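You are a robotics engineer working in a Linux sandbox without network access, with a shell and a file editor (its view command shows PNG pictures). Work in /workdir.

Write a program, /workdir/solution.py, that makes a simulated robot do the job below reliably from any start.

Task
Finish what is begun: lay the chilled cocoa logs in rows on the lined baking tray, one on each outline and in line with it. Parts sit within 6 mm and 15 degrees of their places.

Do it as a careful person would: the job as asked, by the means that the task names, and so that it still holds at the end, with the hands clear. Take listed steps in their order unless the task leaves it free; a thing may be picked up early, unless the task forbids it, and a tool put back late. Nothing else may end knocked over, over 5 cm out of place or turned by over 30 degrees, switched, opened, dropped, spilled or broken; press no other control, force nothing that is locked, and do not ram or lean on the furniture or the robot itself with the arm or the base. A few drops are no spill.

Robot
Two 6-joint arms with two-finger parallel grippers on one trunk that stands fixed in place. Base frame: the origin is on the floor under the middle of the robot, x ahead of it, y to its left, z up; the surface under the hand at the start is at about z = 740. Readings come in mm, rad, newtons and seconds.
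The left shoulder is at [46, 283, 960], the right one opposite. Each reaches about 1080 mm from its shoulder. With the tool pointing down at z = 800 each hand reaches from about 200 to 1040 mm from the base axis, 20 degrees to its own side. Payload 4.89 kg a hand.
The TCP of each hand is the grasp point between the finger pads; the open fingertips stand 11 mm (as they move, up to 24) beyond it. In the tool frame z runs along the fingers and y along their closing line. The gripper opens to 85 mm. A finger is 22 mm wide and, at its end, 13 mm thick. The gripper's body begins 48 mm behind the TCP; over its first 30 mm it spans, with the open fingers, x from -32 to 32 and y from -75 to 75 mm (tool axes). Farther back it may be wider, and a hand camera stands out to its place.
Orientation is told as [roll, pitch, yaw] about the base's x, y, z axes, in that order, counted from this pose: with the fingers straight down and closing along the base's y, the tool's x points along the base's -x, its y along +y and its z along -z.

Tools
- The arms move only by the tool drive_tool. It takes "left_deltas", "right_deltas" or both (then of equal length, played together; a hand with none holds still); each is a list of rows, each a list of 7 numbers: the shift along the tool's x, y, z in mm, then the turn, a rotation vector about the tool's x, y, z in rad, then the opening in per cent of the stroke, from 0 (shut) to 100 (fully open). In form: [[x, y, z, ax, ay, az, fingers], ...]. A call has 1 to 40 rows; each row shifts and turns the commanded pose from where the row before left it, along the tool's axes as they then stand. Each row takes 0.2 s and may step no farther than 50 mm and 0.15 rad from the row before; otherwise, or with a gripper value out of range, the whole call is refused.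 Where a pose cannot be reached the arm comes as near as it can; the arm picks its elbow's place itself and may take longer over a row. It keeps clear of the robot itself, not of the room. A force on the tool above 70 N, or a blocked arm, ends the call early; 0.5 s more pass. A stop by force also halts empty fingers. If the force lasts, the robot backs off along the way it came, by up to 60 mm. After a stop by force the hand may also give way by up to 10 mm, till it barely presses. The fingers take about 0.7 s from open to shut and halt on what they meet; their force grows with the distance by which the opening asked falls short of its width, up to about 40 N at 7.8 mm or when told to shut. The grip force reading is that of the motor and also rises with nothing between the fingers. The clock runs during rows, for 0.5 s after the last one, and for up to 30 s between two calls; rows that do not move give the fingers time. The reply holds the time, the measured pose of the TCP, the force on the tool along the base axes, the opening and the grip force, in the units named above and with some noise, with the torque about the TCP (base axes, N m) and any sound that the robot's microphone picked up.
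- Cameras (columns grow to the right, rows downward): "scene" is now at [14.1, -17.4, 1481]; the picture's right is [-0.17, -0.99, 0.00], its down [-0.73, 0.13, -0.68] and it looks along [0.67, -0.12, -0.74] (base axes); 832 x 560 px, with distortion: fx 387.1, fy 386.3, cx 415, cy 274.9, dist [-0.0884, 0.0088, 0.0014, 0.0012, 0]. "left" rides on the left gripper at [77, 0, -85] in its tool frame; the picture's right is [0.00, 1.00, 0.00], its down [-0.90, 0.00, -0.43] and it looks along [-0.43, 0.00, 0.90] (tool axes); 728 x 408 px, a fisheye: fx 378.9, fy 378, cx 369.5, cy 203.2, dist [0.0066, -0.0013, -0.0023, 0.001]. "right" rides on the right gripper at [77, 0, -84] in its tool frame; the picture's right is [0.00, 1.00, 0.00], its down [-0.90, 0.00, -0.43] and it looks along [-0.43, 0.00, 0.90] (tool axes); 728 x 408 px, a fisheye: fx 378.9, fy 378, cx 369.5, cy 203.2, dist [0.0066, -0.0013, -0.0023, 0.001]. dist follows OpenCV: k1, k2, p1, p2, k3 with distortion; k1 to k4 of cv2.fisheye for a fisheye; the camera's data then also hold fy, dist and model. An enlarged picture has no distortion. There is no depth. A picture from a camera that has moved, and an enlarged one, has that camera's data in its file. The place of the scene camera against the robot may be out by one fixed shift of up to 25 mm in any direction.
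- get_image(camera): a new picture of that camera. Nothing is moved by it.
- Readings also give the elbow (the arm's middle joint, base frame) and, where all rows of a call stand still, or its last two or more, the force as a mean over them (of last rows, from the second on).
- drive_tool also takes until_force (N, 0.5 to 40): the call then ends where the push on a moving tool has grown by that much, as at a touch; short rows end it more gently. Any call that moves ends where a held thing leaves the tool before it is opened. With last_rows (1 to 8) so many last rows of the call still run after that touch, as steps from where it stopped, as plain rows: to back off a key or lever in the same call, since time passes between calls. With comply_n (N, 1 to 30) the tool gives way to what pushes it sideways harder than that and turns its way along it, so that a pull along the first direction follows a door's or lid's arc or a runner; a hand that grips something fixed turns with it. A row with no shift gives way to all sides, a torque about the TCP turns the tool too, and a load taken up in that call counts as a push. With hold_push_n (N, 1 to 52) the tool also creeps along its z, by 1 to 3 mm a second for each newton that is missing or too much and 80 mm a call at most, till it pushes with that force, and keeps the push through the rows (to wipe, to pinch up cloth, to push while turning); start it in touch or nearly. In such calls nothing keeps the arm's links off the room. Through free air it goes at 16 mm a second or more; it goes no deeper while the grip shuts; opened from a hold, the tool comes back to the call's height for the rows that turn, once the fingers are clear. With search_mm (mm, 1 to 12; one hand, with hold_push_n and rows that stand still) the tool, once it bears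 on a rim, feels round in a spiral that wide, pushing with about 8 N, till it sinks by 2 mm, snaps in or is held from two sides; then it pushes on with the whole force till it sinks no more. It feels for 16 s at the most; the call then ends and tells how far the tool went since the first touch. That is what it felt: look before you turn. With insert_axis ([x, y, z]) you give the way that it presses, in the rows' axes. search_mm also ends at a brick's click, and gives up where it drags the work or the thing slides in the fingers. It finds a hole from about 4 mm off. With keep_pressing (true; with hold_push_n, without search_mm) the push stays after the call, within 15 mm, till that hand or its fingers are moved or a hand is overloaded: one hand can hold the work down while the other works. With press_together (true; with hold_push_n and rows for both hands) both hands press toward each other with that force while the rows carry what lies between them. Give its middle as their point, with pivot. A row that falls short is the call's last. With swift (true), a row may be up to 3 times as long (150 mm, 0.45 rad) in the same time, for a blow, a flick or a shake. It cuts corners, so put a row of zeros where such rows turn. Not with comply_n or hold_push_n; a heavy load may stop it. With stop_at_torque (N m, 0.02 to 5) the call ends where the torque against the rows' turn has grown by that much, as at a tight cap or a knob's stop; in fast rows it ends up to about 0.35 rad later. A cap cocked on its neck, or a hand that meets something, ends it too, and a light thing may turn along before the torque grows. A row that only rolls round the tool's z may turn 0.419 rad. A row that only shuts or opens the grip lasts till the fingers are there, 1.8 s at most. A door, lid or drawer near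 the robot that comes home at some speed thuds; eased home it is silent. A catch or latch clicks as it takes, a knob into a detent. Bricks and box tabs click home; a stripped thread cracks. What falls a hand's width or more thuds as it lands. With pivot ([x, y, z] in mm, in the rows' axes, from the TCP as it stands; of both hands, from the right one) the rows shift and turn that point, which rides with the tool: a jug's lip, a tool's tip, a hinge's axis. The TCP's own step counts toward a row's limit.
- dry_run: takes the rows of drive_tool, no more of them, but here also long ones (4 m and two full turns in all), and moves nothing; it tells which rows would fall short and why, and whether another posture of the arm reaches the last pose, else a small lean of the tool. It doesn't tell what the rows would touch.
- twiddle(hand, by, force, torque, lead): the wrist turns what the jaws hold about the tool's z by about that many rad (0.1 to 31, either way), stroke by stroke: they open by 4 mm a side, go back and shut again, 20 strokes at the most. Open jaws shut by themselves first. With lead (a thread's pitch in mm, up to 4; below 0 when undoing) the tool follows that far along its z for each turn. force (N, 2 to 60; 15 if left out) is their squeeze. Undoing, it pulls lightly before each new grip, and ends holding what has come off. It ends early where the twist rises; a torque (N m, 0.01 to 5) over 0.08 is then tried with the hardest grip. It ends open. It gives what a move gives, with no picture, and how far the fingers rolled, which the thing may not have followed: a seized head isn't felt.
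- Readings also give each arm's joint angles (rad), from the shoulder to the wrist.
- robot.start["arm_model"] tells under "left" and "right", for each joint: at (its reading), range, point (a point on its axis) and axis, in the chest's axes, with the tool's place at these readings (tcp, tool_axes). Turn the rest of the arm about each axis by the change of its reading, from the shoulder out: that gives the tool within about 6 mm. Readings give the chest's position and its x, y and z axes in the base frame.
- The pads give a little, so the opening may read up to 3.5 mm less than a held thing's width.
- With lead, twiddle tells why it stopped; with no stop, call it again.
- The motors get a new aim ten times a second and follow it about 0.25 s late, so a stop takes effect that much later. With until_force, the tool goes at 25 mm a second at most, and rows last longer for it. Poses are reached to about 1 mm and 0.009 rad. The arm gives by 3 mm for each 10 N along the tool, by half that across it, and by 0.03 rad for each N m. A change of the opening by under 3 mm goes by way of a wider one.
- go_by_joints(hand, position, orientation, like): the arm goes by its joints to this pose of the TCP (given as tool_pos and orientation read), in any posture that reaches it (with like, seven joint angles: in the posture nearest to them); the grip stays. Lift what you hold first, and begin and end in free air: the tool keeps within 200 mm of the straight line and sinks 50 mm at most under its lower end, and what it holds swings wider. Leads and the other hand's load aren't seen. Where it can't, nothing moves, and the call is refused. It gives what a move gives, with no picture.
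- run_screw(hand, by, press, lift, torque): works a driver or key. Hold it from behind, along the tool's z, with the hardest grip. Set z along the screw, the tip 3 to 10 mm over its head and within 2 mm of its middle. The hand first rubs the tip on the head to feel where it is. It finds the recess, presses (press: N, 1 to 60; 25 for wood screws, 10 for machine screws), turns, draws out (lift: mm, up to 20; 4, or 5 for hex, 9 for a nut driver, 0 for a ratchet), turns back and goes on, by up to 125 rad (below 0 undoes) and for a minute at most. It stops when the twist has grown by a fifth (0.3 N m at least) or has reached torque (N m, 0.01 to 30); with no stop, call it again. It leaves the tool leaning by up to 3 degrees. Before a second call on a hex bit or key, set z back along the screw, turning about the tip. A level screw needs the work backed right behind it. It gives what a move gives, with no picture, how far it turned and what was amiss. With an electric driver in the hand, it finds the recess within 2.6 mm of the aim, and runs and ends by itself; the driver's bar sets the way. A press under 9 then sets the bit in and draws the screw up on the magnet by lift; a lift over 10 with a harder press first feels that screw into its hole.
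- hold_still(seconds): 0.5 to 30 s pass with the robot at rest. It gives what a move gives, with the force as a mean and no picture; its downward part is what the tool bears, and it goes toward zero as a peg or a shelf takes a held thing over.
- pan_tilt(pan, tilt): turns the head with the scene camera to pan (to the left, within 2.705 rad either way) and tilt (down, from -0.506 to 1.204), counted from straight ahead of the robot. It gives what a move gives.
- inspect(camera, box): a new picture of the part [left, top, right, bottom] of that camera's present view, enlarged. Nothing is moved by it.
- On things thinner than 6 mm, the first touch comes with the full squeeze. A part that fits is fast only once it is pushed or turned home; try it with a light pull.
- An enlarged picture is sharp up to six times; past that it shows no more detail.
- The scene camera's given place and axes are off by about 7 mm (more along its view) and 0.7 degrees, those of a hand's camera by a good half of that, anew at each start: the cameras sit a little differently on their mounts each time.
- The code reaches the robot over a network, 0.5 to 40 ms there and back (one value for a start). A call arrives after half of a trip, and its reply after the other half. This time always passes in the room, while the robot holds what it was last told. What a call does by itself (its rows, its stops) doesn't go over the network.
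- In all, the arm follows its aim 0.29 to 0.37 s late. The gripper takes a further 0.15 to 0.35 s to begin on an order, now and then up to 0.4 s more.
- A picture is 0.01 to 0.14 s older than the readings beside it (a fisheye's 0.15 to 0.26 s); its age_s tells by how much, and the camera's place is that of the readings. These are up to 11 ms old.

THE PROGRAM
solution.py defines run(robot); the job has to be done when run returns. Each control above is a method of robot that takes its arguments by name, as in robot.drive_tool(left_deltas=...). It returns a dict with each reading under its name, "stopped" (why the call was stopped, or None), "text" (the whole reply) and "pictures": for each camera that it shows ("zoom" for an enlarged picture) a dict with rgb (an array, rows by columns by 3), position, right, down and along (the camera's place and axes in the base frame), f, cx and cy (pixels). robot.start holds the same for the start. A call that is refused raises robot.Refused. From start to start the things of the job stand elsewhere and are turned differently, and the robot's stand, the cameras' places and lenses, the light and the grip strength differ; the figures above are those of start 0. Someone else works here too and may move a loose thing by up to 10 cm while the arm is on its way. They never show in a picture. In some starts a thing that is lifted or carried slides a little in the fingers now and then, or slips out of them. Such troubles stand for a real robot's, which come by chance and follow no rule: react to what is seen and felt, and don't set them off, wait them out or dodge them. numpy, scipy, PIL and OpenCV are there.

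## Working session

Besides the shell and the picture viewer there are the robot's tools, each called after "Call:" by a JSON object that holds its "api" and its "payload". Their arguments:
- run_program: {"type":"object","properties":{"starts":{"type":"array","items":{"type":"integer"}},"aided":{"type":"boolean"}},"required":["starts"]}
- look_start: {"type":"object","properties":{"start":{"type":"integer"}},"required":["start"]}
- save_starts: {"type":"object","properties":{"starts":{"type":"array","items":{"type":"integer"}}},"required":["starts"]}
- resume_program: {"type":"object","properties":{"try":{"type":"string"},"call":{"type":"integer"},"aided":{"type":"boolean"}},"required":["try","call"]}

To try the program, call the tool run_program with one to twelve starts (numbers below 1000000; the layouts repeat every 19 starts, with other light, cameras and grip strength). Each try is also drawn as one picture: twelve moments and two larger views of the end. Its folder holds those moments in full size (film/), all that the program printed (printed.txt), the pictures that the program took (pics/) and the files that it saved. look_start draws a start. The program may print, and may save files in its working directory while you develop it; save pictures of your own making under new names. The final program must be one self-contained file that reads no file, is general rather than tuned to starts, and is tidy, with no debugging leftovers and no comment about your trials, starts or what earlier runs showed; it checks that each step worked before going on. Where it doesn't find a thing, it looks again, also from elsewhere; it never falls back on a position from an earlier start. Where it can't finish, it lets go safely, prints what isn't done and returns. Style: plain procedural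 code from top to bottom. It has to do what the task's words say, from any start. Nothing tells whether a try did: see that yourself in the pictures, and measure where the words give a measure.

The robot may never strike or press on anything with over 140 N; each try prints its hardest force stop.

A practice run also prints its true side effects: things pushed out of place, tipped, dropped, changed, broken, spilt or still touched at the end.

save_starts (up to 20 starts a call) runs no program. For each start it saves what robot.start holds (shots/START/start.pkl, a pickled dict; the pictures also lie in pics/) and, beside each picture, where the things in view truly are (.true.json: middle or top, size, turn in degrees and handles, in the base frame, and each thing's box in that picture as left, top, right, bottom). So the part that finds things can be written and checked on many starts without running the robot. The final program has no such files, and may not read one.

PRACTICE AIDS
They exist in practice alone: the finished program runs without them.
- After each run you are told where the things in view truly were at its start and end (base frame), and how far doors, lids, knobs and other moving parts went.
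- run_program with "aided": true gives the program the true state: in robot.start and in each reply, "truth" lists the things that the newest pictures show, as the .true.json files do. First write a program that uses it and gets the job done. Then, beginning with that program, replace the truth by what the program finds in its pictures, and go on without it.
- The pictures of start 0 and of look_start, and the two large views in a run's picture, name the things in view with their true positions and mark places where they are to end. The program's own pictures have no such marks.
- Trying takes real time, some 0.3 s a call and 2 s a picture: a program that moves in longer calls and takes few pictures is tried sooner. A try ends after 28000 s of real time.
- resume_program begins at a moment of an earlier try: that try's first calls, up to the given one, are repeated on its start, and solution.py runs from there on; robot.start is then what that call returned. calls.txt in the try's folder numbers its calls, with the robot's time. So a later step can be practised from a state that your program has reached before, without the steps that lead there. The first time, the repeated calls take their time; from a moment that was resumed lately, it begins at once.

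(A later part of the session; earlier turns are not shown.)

View /tmp/a.png

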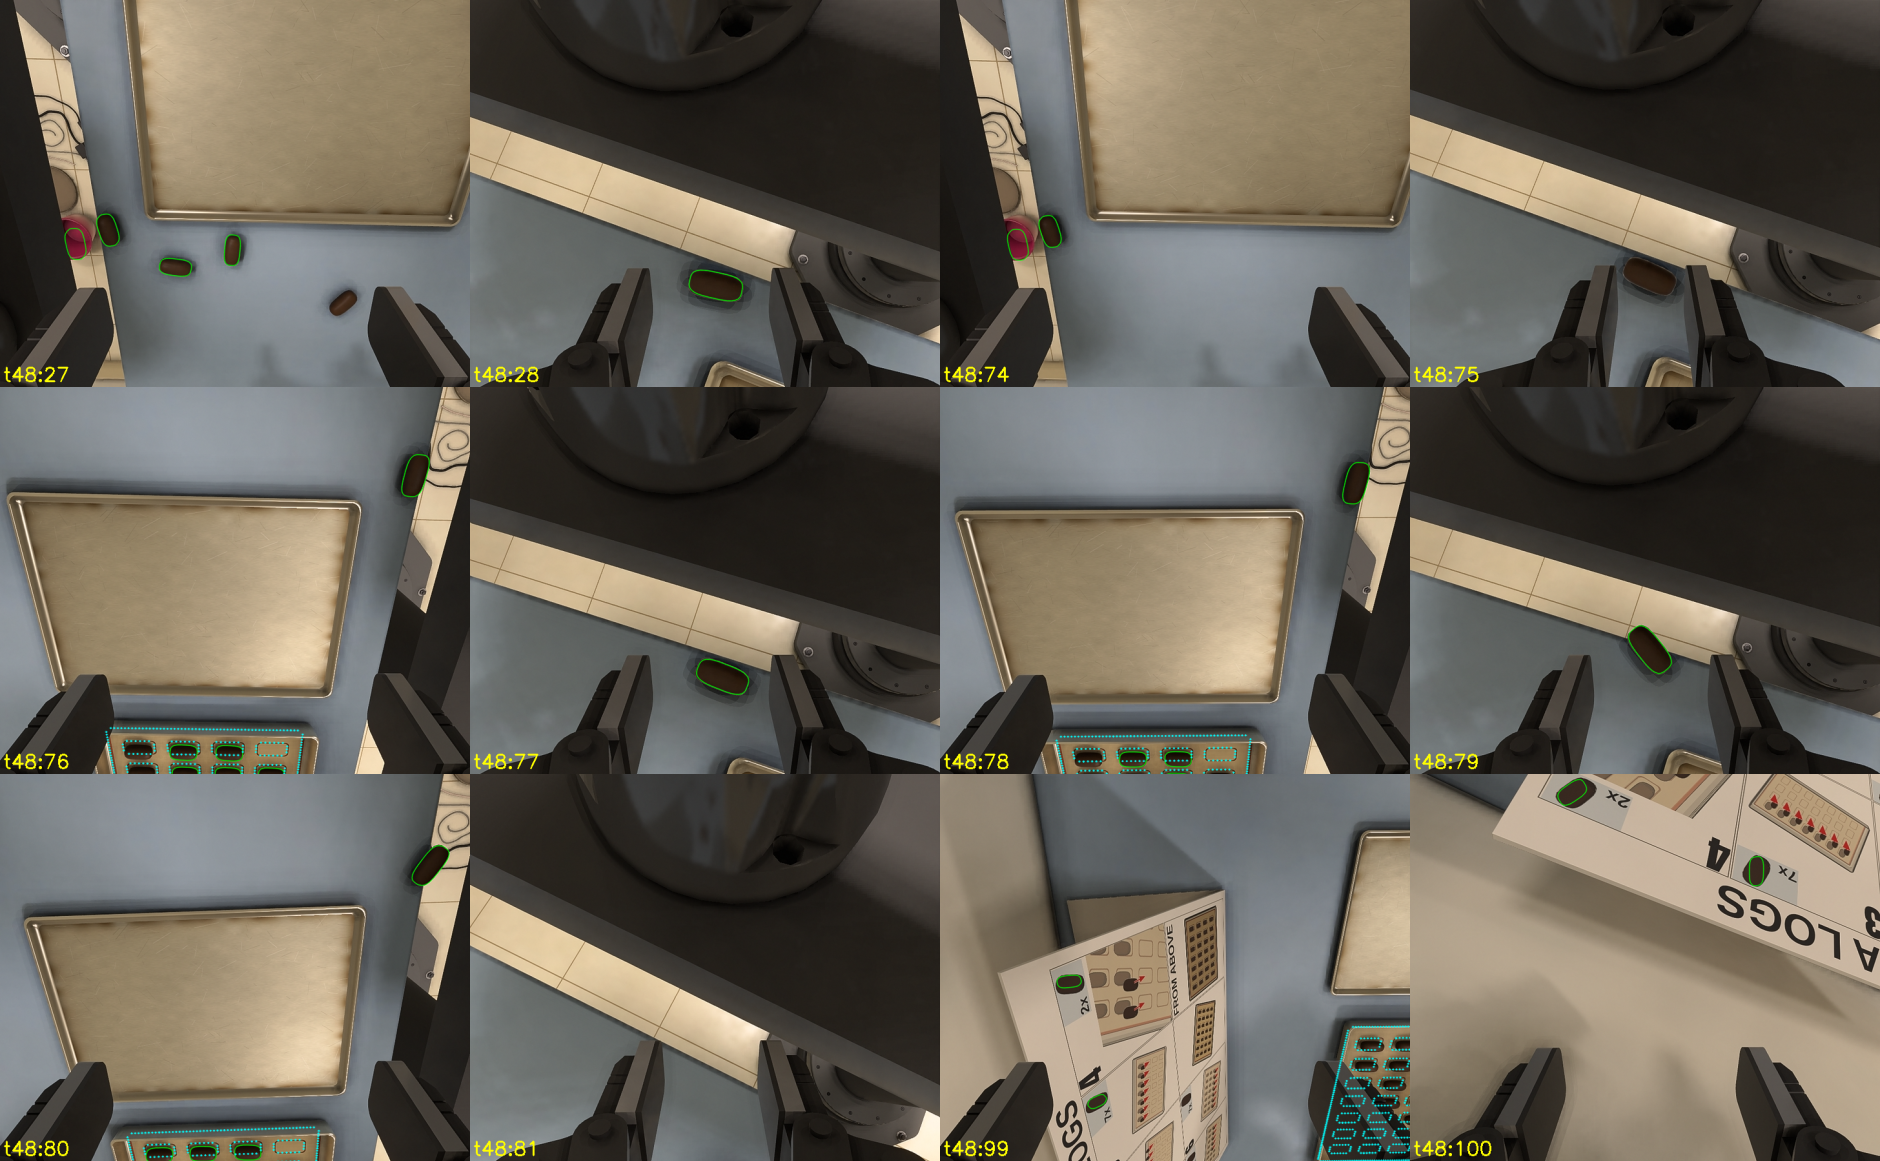

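```bash
cd /workdir; cat build.sh; wc -l p*.py dev.py; cat p1_head.py p2_vision.py
```

```text
cd /workdir; cat p1_head.py p2_vision.py p3_motion.py p4_main.py > solution.py
for f in "$@"; do cat $f.py >> solution.py; done
python3 -c "import ast;ast.parse(open('solution.py').read())"; wc -l solution.py
  120 p1_head.py
  266 p2_vision.py
  169 p3_motion.py
  591 p4_main.py
   34 probe.py
   64 dev.py
 1244 total
"""Lay the loose cocoa logs on the empty outlines of the lined baking tray.

Lengths are in mm and angles in rad. A flat pose is [x, y, angle] in the base frame.
"""
from types import SimpleNamespace

import cv2
import numpy as np
from scipy.ndimage import gaussian_filter1d, map_coordinates
from scipy.spatial.transform import Rotation

# The things. Heights count from the table top.
LOG = np.array([16.0, 8.0, 7.5])        # half length, width and height
SLOTS = np.array([[(c - 3) * 36.0, (1.5 - r) * 52.0] for r in range(4) for c in range(7)])
OUTLINE = (10.2, 18.2)                  # half sizes of the printed lines
BORDER = (137.5, 112.6)
TRAY = SimpleNamespace(half=(150.0, 125.0), rim=26.0, wall=12.0)    # the baking tray
SHEET = SimpleNamespace(half=(145.0, 100.0), rim=12.0, wall=9.0)    # the flat tray beside it
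FLOOR = 3.8                             # of either tray
ALLOWED = (6.0, np.radians(15))         # how far off its outline a log may lie
SEATED = (3.5, np.radians(9))           # a log that is clearly seen farther off than this is laid again

# The robot. The place of a hand is the point between its shut fingertips.
DOWN = np.diag([-1.0, 1.0, -1.0])       # tool axes at orientation zero
TIP = 24.1                              # from the TCP to the shut fingertips
CAMERA_BACK, CAMERA_UP = 77.0, 109.0    # from the shut fingertips to the hand camera
STROKE = 85.0
ARM, WRIST = 805.0, (100.0, 127.0, 266.0)   # usable length of the two long links; offsets out, aside and down
NEAREST = 312.0                         # nearer to the arm's first axis an upright hand would meet the robot
TABLE_GUESS = 740.0
CARRY, HOVER, SURVEY = 48.0, 86.0, 336.0    # heights of the hand
HIGHEST_GRIP = 9.4                      # fingertips above a log's foot at which it can still be lifted

# The map of the table.
MAP_CENTRE, MAP_HALF, MAP_STEP = np.array([600.0, 0.0]), (560, 840), 2.0


class Trouble(Exception):
    """The job cannot go on."""


# ---------------------------------------------------------------- geometry

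def turn(angle):
    return np.array([[np.cos(angle), -np.sin(angle)], [np.sin(angle), np.cos(angle)]])


def heading(angle):
    return np.array([np.cos(angle), np.sin(angle)])


def to_base(pose, points):
    return np.asarray(points) @ turn(pose[2]).T + pose[:2]


def to_local(pose, points):
    return (np.asarray(points) - pose[:2]) @ turn(pose[2])


def at_height(points, z):
    points = np.asarray(points, float)
    return np.concatenate([points, np.broadcast_to(z, points.shape[:-1])[..., None]], -1)


def axis_angle(angle):
    """The smallest turn that is equal to this one for a thing with two like ends."""
    return (angle + np.pi / 2) % np.pi - np.pi / 2


def depth_in(pose, half, points):
    """How far points lie inside a rectangle; below zero outside of it."""
    return (np.asarray(half) - np.abs(to_local(pose, points))).min(-1)


def grid(centre, half, step):
    x, y = np.meshgrid(np.arange(-half[0], half[0], step), np.arange(-half[1], half[1], step))
    return np.stack([x, y], -1) + centre


def rectangle(half, step, corner):
    """Points on the straight sides of a rounded rectangle, and their normals."""
    points, normals = [], []
    for k in (0, 1):
        span = half[1 - k] - corner
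        for side in (-1, 1):
            for t in np.linspace(-span, span, int(2 * span / step) + 1):
                points.append(np.roll([side * half[k], t], k))
                normals.append(np.roll([side, 0.0], k))
    return np.array(points), np.array(normals)


def liner_lines():
    points, normals = rectangle(OUTLINE, 4.5, 5.4)
    edge, edge_normals = rectangle(BORDER, 4, 6)
    return (np.vstack([points + slot for slot in SLOTS] + [edge]),
            np.vstack([normals] * len(SLOTS) + [edge_normals]))


LINES, LINE_NORMALS = liner_lines()
MAP = grid(MAP_CENTRE, MAP_HALF, MAP_STEP)


def solve(misses, start, spread, noise):
    """Robust least squares; spread tells how far each unknown may lie from its start."""
    start, spread = np.array(start, float), np.array(spread, float)
    x = start.copy()
    for scale in noise * np.array([16, 8, 4, 2, 1, 1, 1]):
        e = misses(x)
        jac = np.stack([(misses(x + d * 1e-3) - e) / 1e-3 for d in np.diag(spread)], 1)
        w = 1 / (scale ** 2 + e ** 2)
        x = x - spread * np.linalg.solve(jac.T @ (jac * w[:, None]) + np.eye(len(x)),
                                         jac.T @ (w * e) + (x - start) / spread)
    return x


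def tip_length(width):
    """How far the fingertips stand beyond the TCP at this opening."""
    return TIP - 57.15 + np.sqrt(57.15 ** 2 - (width / 2 - 6) ** 2)


# ---------------------------------------------------------------- pictures

def project(pic, points):
    """The pixels of points in an enlarged picture or in one of the scene camera."""
    d = points - pic["position"]
    depth = d @ pic["along"]
    x, y = d @ pic["right"] / np.maximum(depth, 1), d @ pic["down"] / np.maximum(depth, 1)
    r2 = x * x + y * y
    if pic.get("dist") is not None:
        k = pic["dist"]
        s = 1 + r2 * (k[0] + r2 * (k[1] + r2 * k[4]))
        x, y = (x * s + 2 * k[2] * x * y + k[3] * (r2 + 2 * x * x),
                y * s + 2 * k[3] * x * y + k[2] * (r2 + 2 * y * y))
    pixels = np.stack([pic["cx"] + pic["f"] * x, pic["cy"] + pic.get("fy", pic["f"]) * y], -1)
    return np.where(((depth > 1) & (r2 < 3))[..., None], pixels, -100.0)


def unproject(pic, pixels, z):
    """Where the rays of an enlarged picture's pixels meet the level z."""
    rays = (pic["along"] + np.outer(pixels[:, 0] - pic["cx"], pic["right"]) / pic["f"]
            + np.outer(pixels[:, 1] - pic["cy"], pic["down"]) / pic["f"])
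    return pic["position"][:2] + rays[:, :2] * (z - pic["position"][2]) / rays[:, 2:]


def remounted(pic, mount):
    """The picture with its camera shifted by mount[:3] and turned by mount[3:], in its own axes."""
    axes = np.array([pic["right"], pic["down"], pic["along"]]).T
    right, down, along = (axes @ Rotation.from_rotvec(mount[3:6]).as_matrix()).T
    return dict(pic, position=pic["position"] + axes @ mount[:3], right=right, down=down, along=along)


def sight(pic, points):
    """The pixels of points, and whether they are in the picture and clear of the fingers."""
    pixels = project(pic, points)
    rows, cols = pic["rgb"].shape[:2]
    seen = (pixels >= 1).all(-1) & (pixels <= [cols - 2, rows - 2]).all(-1)
    if "tool" in pic:
        place, axes, width, holding = pic["tool"]
        eye, ray = (pic["position"] - place) @ axes, (points - pic["position"]) @ axes
        tip = tip_length(width) + 5
        t = (tip - eye[2]) / np.maximum(ray[..., 2], 1e-6)
        x, y = eye[0] + t * ray[..., 0], eye[1] + t * ray[..., 1]
        seen &= (x > (24 if holding else 13)) | (np.abs(y) < width / 2 - 9)
    return pixels, seen


def flatten(pic, points, z):
    """Brightness, redness and blueness (all logarithmic) at a grid on the level z, and what is seen."""
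    pixels, seen = sight(pic, at_height(points, z))
    rgb = cv2.remap(pic["rgb"], pixels.astype(np.float32), None, cv2.INTER_LINEAR, borderMode=cv2.BORDER_REPLICATE)
    red, green, blue = np.log(cv2.GaussianBlur(rgb.astype(np.float32), (0, 0), 0.7) + 4).transpose(2, 0, 1)
    return green, red - green, blue - red, seen


def disc(size):
    return cv2.getStructuringElement(cv2.MORPH_ELLIPSE, (int(size) | 1,) * 2)


def darkness(bright, size):
    """How much darker than its surroundings whatever is narrower than size pixels is."""
    return cv2.morphologyEx(bright, cv2.MORPH_CLOSE, disc(size)) - bright


def opened(mask, size):
    return cv2.morphologyEx(mask.astype(np.uint8), cv2.MORPH_OPEN, disc(size))


def best_match(layers, angles):
    """Slide and turn templates over images. Each layer is an image, template points (px) and weights."""
    reach = int(max(np.linalg.norm(points, axis=1).max() for _, points, _ in layers)) + 2
    best = (-np.inf, None, None)
    for angle in angles:
        score = 0
        for image, points, weights in layers:
            kernel = np.zeros((2 * reach + 1,) * 2, np.float32)
            col, row = (np.round(points @ turn(angle).T).astype(int) + reach).T
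            np.add.at(kernel, (row, col), weights)
            score = score + cv2.filter2D(image.astype(np.float32), -1, kernel, borderType=cv2.BORDER_CONSTANT)
        if score.max() > best[0]:
            best = (score.max(), np.unravel_index(score.argmax(), score.shape), angle)
    return best


def trace(pic, mix, points, normals, z, reach, ridge):
    """Search along each normal for a dark line (ridge) or for a fall of the colour mix.

    Gives the places found, the strength there and whether the place could be seen.
    """
    steps = np.arange(-reach - 2.5, reach + 2.6, 0.25)
    pixels, seen = sight(pic, at_height(points[:, None] + normals[:, None] * steps[:, None], z))
    values = sum(weight * np.log(4 + map_coordinates(pic["rgb"][..., k], pixels.T[::-1], np.float32, order=1).T)
                 for k, weight in enumerate(mix) if weight)
    values = gaussian_filter1d(values, 2, axis=1)
    if ridge:
        response = np.minimum(values[:, :-20], values[:, 20:]) - values[:, 10:-10]
    else:
        response = values[:, 7:-13] - values[:, 13:-7]
    response = gaussian_filter1d(response, 1.5, axis=1)
    n, top = np.arange(len(points)), response.argmax(1)
    inner = np.clip(top, 1, response.shape[1] - 2)
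    a, b, c = response[n, inner - 1], response[n, inner], response[n, inner + 1]
    offset = steps[10 + inner] + 0.25 * np.clip((a - c) / (2 * np.minimum(a - 2 * b + c, -1e-9)), -1, 1)
    return points + normals * offset[:, None], np.where(top == inner, b, 0), seen.all(1)


def table_tint(pic, centre, z):
    """Redness and blueness of the table, the bluest large thing around the tray."""
    _, red, blue, seen = flatten(pic, grid(centre, (250, 250), 3.0), z)
    low, high = np.percentile(blue[seen], [75, 92])
    table = seen & (blue >= low) & (blue <= high)
    return np.median(red[table]), np.median(blue[table])


# ---------------------------------------------------------------- the baking tray

def rough_tray(pic):
    """Middle and direction of the rows of laid logs in a scene picture, or None."""
    bright, _, _, seen = flatten(pic, MAP, TABLE_GUESS + LOG[2])
    _, _, stats, centres = cv2.connectedComponentsWithStats(opened((darkness(bright, 17) > 0.55) & seen, 5))
    area = stats[:, cv2.CC_STAT_AREA] * MAP_STEP ** 2
    blobs = MAP[0, 0] + centres[(area > 200) & (area < 1000)] * MAP_STEP
    most, found = 7, None
    for first in blobs:
        for d in blobs - first:
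            scale = np.linalg.norm(d) / 108
            if abs(scale - 1) < 0.07:
                angle = np.arctan2(d[1], d[0])
                cells = to_local([*first, angle], blobs) / (np.array([36, 52]) * scale)
                on = (np.abs(cells - cells.round()) * [36, 52] < 7).all(1) & (np.abs(cells - [3, 0]) < [3.5, 2.5]).all(1)
                if on.sum() > most:
                    most, found = on.sum(), np.array([*np.median(blobs[on], 0), angle])
    return found


def search_liner(pic, centre, z, tint, angles):
    """The pose at which the liner's print matches best, with no table showing through it."""
    points = grid(centre, (270, 270), 1.0)
    bright, _, blue, seen = flatten(pic, points, z)
    lines = np.minimum(darkness(bright, 7), 0.35) * cv2.erode(seen.astype(np.uint8), disc(9))
    lines = cv2.GaussianBlur(lines, (0, 0), 1.8) - cv2.GaussianBlur(lines, (0, 0), 6)
    edge, normals = rectangle(BORDER, 4, 0)
    inside = np.vstack([edge - normals * d for d in (4, 12, 20)])
    _, (row, col), angle = best_match([(lines[::2, ::2], LINES / 2, 1 / len(LINES)),
                                       ((seen & (blue > tint[1] - 0.2))[::2, ::2], inside / 2, -0.2 / len(inside))],
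                                      angles)
    return np.array([*points[2 * row, 2 * col], angle])


def liner_marks(pic, pose, z, reach):
    """Which points of the print were found, their pixels, and how many were in view."""
    places, strength, seen = trace(pic, (0, 1, 0), to_base(pose, LINES), LINE_NORMALS @ turn(pose[2]).T, z, reach, True)
    found = np.flatnonzero(seen & (strength > 0.1))
    return found, project(pic, at_height(places[found], z)), seen.sum()


def liner_misses(pic, pose, z, found, pixels):
    return ((to_local(pose, unproject(pic, pixels, z)) - LINES[found]) * LINE_NORMALS[found]).sum(1)


def fit_liner(pic, pose, z, z_spread=0.5):
    """Refine the liner's pose and level. Gives both and the share of the print in view that fits."""
    x = np.array([*pose, z])
    for reach in (5, 4, 2.5):
        found, pixels, in_view = liner_marks(pic, x[:3], x[3], reach)
        if len(found) < 25:
            return pose, z, 0.0
        x = solve(lambda v: liner_misses(pic, v[:3], v[3], found, pixels), x, [5, 5, 0.05, z_spread], 0.5)
    return x[:3], x[3], (np.abs(liner_misses(pic, x[:3], x[3], found, pixels)) < 0.8).sum() / in_view


def fit_mount(views, z, z_spread):
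    """The hand camera's mount error and the liner's pose and level, from (picture, pose, level) views."""
    x = start = np.array([0, 0, 0, 0, 0, 0, *views[0][1], z])
    marks = [liner_marks(pic, pose, level, 3)[:2] for pic, pose, level in views]
    for _ in range(2):
        def misses(v):
            return np.concatenate([liner_misses(remounted(view[0], v), v[6:9], v[9], *mark)
                                   for view, mark in zip(views, marks)])
        x = solve(misses, start, [3, 3, 3, 0.004, 0.004, 0.004, 10, 10, 0.1, z_spread], 0.4)
        error = np.median(np.abs(misses(x)))
        marks = [liner_marks(remounted(view[0], x), x[6:9], x[9], 2)[:2] for view in views]
    return x[:6], x[6:9], x[9], error


# ---------------------------------------------------------------- the supply tray and the logs

def search_sheet(table, known):
    """The supply tray on the map: a rectangle that is not table, with table all round it. None if none."""
    edge, normals = rectangle(SHEET.half, 8, 0)
    bands = np.vstack([edge - normals * d for d in (4, 12, 30, -4, -12)])
    weights = np.repeat([1, 1, 1, -1.5, -1.5], len(edge)) / (6 * len(edge))
    image = (np.where(table, -1.0, 1.0) * known)[::2, ::2]
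    score, (row, col), angle = best_match([(image, bands / (2 * MAP_STEP), weights)], np.radians(np.arange(0, 180, 2.5)))
    return np.array([*MAP[2 * row, 2 * col], angle]) if score > 0.65 else None


def fit_sheet(pics, pose, z):
    """Refine the supply tray's pose from its rim. Gives it and the share of the rim in view that fits."""
    edge, normals = rectangle(SHEET.half, 4, 8)
    for reach in (8, 3):
        traces = [trace(pic, (1, 0, -1), to_base(pose, edge), normals @ turn(pose[2]).T, z, reach, False) for pic in pics]
        places, strength, seen = (np.concatenate(part) for part in zip(*traces))
        found = np.flatnonzero(seen & (strength > 0.06))

        def misses(v):
            return ((to_local(v, places[found]) - edge[found % len(edge)]) * normals[found % len(edge)]).sum(1)
        pose = solve(misses, pose, [2, 2, 0.02], 0.7)
    return pose, (np.abs(misses(pose)) < 1.5).sum() / seen.sum() if seen.sum() > 10 else 1.0


def silhouette(pic, log, z):
    """Points and normals of a log's outline as this camera sees it, on the level of the log's middle."""
    power, size = 3.3, LOG - 0.6        # a log shows a little smaller than it is
    t = np.linspace(0, 2 * np.pi, 48, endpoint=False)
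    flat = np.stack([np.cos(t), np.sin(t)], 1)
    normals = np.sign(flat) * np.abs(flat) ** (power - 1) / LOG[:2]
    normals /= np.linalg.norm(normals, axis=1, keepdims=True)
    slant = -to_local(log, pic["position"][:2]) / (z - pic["position"][2])
    scaled = np.column_stack([normals, -normals @ slant]) * size
    q = power / (power - 1)
    touch = size * np.sign(scaled) * (np.abs(scaled) / np.linalg.norm(scaled, q, axis=1, keepdims=True)) ** (q - 1)
    return to_base(log, touch[:, :2] - touch[:, 2:] * slant), normals @ turn(log[2]).T


def fit_log(pic, place, z, tint):
    """The pose of a log within 10 mm of this place, and how well its shape fits there (1 at best)."""
    bright, red, _, seen = flatten(pic, grid(place, (34, 34), 0.5), z)
    brown = red - tint[0] + 0.06 * (np.percentile(bright, 80) - bright)
    brown = cv2.morphologyEx(brown, cv2.MORPH_OPEN, disc(7))        # without the printed lines
    image = (np.clip((brown - 0.3 - 0.2 * np.median(brown)) / 0.09, -1, 1) * seen).astype(np.float32)

    def match(angle):
        outline = silhouette(pic, np.array([*place, angle]), z)[0] - place
        mask = cv2.fillConvexPoly(np.zeros((96, 96), np.uint8), np.int32((outline + 24) * 32), 255, cv2.LINE_AA, 4)
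        kernel = mask - 0.65 * cv2.blur(mask.astype(np.float32), (15, 15))
        _, score, _, at = cv2.minMaxLoc(cv2.matchTemplate(image, kernel / np.abs(kernel).sum(), cv2.TM_CCORR))
        return score, *(place + np.array(at) / 2 - 10), angle

    best = max(match(angle) for angle in np.radians(np.arange(0, 180, 18)))
    for step in np.radians([9, 4.5, 2.2, 1.1]):
        best = max(best, match(best[3] - step), match(best[3] + step))
    return np.array(best[1:]), best[0]


def find_logs(pic, centre, half, tint, level):
    """The poses of the logs in a square of the table; level gives the height of the ground at a point."""
    points = grid(centre, (half, half), 1.0)
    bright, red, _, seen = flatten(pic, points, level(centre) + LOG[2])
    brown = opened(seen & (red - tint[0] > 0.27) & (darkness(bright, 41) > 0.4), 7)
    count, labels, stats, _ = cv2.connectedComponentsWithStats(brown)
    logs = []
    for label in range(1, count):
        left, top, width, height, _ = stats[label]
        window = np.s_[top:top + height, left:left + width]
        blob = (labels[window] == label).astype(np.uint8)
        while 200 < blob.sum() < 3000:      # logs that touch share a blob
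            soft = cv2.GaussianBlur(blob.astype(np.float32), (0, 0), 6, borderType=cv2.BORDER_CONSTANT) * blob
            place = points[window][np.unravel_index(soft.argmax(), soft.shape)]
            log, score = fit_log(pic, place, level(place) + LOG[2], tint)
            if score < 0.42 or depth_in(log, LOG[:2] + 2, place) < 0:
                break
            logs.append(log)
            blob = opened(blob & (depth_in(log, LOG[:2] + 2, points[window]) < 0), 7)
    return logs
```

```bash
cd /workdir; cat p3_motion.py
```

```text
# ---------------------------------------------------------------- moving an arm
# A hand's yaw is the direction in which its camera looks ahead. The fingers point down,
# and lean only where the place is too near or too far for that.

def tool_pose(arm):
    reading = arm.reading
    return (np.array(reading[arm.hand + "_tool_pos"], float),
            Rotation.from_euler("xyz", reading[arm.hand + "_orientation"]).as_matrix() @ DOWN)


def measured(arm):
    tcp, axes = tool_pose(arm)
    return tcp + TIP * axes[:, 2]


def opening(arm):
    return arm.reading[arm.hand + "_gripper_width"]


def upright_point(arm, places):
    """The nearest points at which the hand reaches the height of these places without leaning."""
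    d = places[..., :2] - arm.base[:2]
    distance = np.linalg.norm(d, axis=-1, keepdims=True)
    farthest = np.hypot(np.sqrt(ARM ** 2 - (places[..., 2:] + WRIST[2] - arm.base[2]) ** 2) + WRIST[0], WRIST[1])
    return arm.base[:2] + d / distance * np.clip(distance, NEAREST, farthest)


def lean(arm, places):
    """The rotation vectors by which the hand has to lean to reach these places."""
    beyond = (places[..., :2] - upright_point(arm, places)) / 250
    beyond /= np.maximum(np.linalg.norm(beyond, axis=-1, keepdims=True) / 0.65, 1)
    return at_height(beyond @ turn(np.pi / 2), 0)


def hand_axes(arm, places, yaws):
    """The hand's directions ahead, sideways and up, as the columns of matrices."""
    return (Rotation.from_rotvec(lean(arm, places)) * Rotation.from_rotvec(np.multiply.outer(yaws, [0, 0, 1]))).as_matrix()


def middle_yaw(arm, point):
    """The yaw at which the last wrist joint is in the middle of its range."""
    d = point[:2] - arm.base[:2]
    return np.arctan2(d[1], d[0]) + arm.side * np.arcsin(WRIST[1] / max(np.linalg.norm(d), NEAREST))


def yaws_along(arm, point, angle):
    """The yaws in line with an angle that the wrist allows at this point, the nearest first."""
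    middle = middle_yaw(arm, point)
    yaws = middle + axis_angle(angle - middle) + np.array([-np.pi, 0, np.pi])
    return sorted(yaws[np.abs(yaws - middle) < 2.75], key=lambda yaw: abs(yaw - arm.yaw))


def take_over(arm):
    """Make the measured pose the commanded one, as the robot does after a stop."""
    arm.place, arm.axes = measured(arm), tool_pose(arm)[1]
    m, middle = arm.axes @ DOWN, middle_yaw(arm, arm.place)
    arm.yaw = middle + 2 * axis_angle((np.arctan2(m[1, 0] - m[0, 1], m[0, 0] + m[1, 1]) - middle) / 2)


def new_arm(robot, hand):
    """An arm with its commanded pose (place, axes, yaw) and its commanded opening (width)."""
    arm = SimpleNamespace(robot=robot, hand=hand, side=1 if hand == "left" else -1, reading=robot.start, holding=False,
                          base=np.add(robot.start["arm_model"][hand]["point"][0], robot.start["chest position"]))
    arm.width = min(opening(arm), STROKE)
    take_over(arm)
    return arm


def plan_rows(arm, goals, step):
    """Rows along straight lines through the goals (place, yaw), and the commanded pose after each row."""
    line = [np.array([*arm.place, arm.yaw])]
    for place, yaw in goals:
        count = int(max(np.linalg.norm(place - line[-1][:3]) / step, abs(yaw - line[-1][3]) / 0.145)) + 1
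        line += list(np.linspace(line[-1], [*place, yaw], count + 1)[1:])
    tcp, axes = arm.place - TIP * arm.axes[:, 2], arm.axes
    rows, poses = [], []
    for goal in line[1:]:
        goal_axes = hand_axes(arm, goal[:3], goal[3]) @ DOWN
        spin = Rotation.from_matrix(axes.T @ goal_axes).as_rotvec()
        count = int(np.linalg.norm(spin) / 0.149) + 1
        shift = (goal[:3] - TIP * goal_axes[:, 2] - tcp) / count
        for _ in range(count):
            rows.append([*(axes.T @ shift).tolist(), *(spin / count).tolist(), float(100 * arm.width / STROKE)])
            tcp, axes = tcp + shift, axes @ Rotation.from_rotvec(spin / count).as_matrix()
            poses.append((tcp + TIP * axes[:, 2], axes, goal[3]))
    return rows, poses


def reachable(arm, place, yaw):
    rows, _ = plan_rows(arm, [(at_height(place[:2], arm.place[2]), yaw), (place, yaw)], 150)
    return len(rows) > 40 or "would fall short" not in arm.robot.dry_run(**{arm.hand + "_deltas": rows})["text"]


def drive(arm, goals, step=45.0, rest=0, **guard):
    """Drive through the goals and rest for some rows. Tells whether the move ran to its end."""
    rows, poses = plan_rows(arm, goals, step)
    rows += [[0.0] * 6 + [float(100 * arm.width / STROKE)]] * rest
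    poses += [poses[-1] if poses else (arm.place, arm.axes, arm.yaw)] * rest
    for first in range(0, len(rows), 40):
        arm.reading = arm.robot.drive_tool(**{arm.hand + "_deltas": rows[first:first + 40]}, **guard)
        start, stop = arm.place, arm.reading["stopped"]
        arm.place, arm.axes, arm.yaw = poses[:first + 40][-1]
        if stop and "on the row's line" in stop and guard:
            line = (arm.place - start) / np.linalg.norm(arm.place - start)
            arm.place = start + line * (line @ (measured(arm) - start))
            return False
        if stop or np.linalg.norm(measured(arm) - arm.place) > 10:
            take_over(arm)
            return False
    return True


def set_fingers(arm, width):
    if abs(width - arm.width) >= 3:     # a smaller change would go by way of a wider opening
        arm.width = width
        drive(arm, [], rest=1)


def settle_on(arm, place):
    """Take out what a move has missed this place by."""
    for _ in range(2):
        miss = place - measured(arm)
        if not 0.7 < np.linalg.norm(miss) < 10:
            return
        drive(arm, [(arm.place + miss, arm.yaw)])


def lower(arm, z):
    """Go straight down to z, gently. Tells whether something was touched on the way."""
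    way = max(measured(arm)[2] - z, 0.1)
    return not drive(arm, [(arm.place - [0, 0, way], arm.yaw)], step=2.5, until_force=3.0)


def rise(arm, z, rest=0):
    """Go straight up to z, slowly at first."""
    way = z - arm.place[2]
    if way > 1:
        stages = [part for part in (4, 14) if part < way] + [way]
        drive(arm, [(arm.place + [0, 0, part], arm.yaw) for part in stages], step=25, rest=rest)


def has_log(arm):
    """Whether something keeps the fingers from reaching their commanded opening."""
    return opening(arm) > max(arm.width + 1.5, 11.5) and arm.reading[arm.hand + "_finger_force"] > 3


def squeeze(arm, width):
    """Shut on a log of about this width with a moderate force. Tells whether it is held."""
    target = width - 5
    while target > 7:
        set_fingers(arm, target)
        if has_log(arm) and opening(arm) > target + 2.4:
            break
        target = min(opening(arm) - 5, target - 3.1)
    arm.holding = has_log(arm)
    return arm.holding


def let_go(arm):
    set_fingers(arm, opening(arm) + 6.5)
    arm.holding = False


def park(arm):
    """Draw the hand up and back to its own side."""
    high = max(arm.place[2], TABLE_GUESS + SURVEY)
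    drive(arm, [(at_height(arm.place[:2], high), arm.yaw), (np.array([380, arm.side * 510, high]), 0.0)])
```

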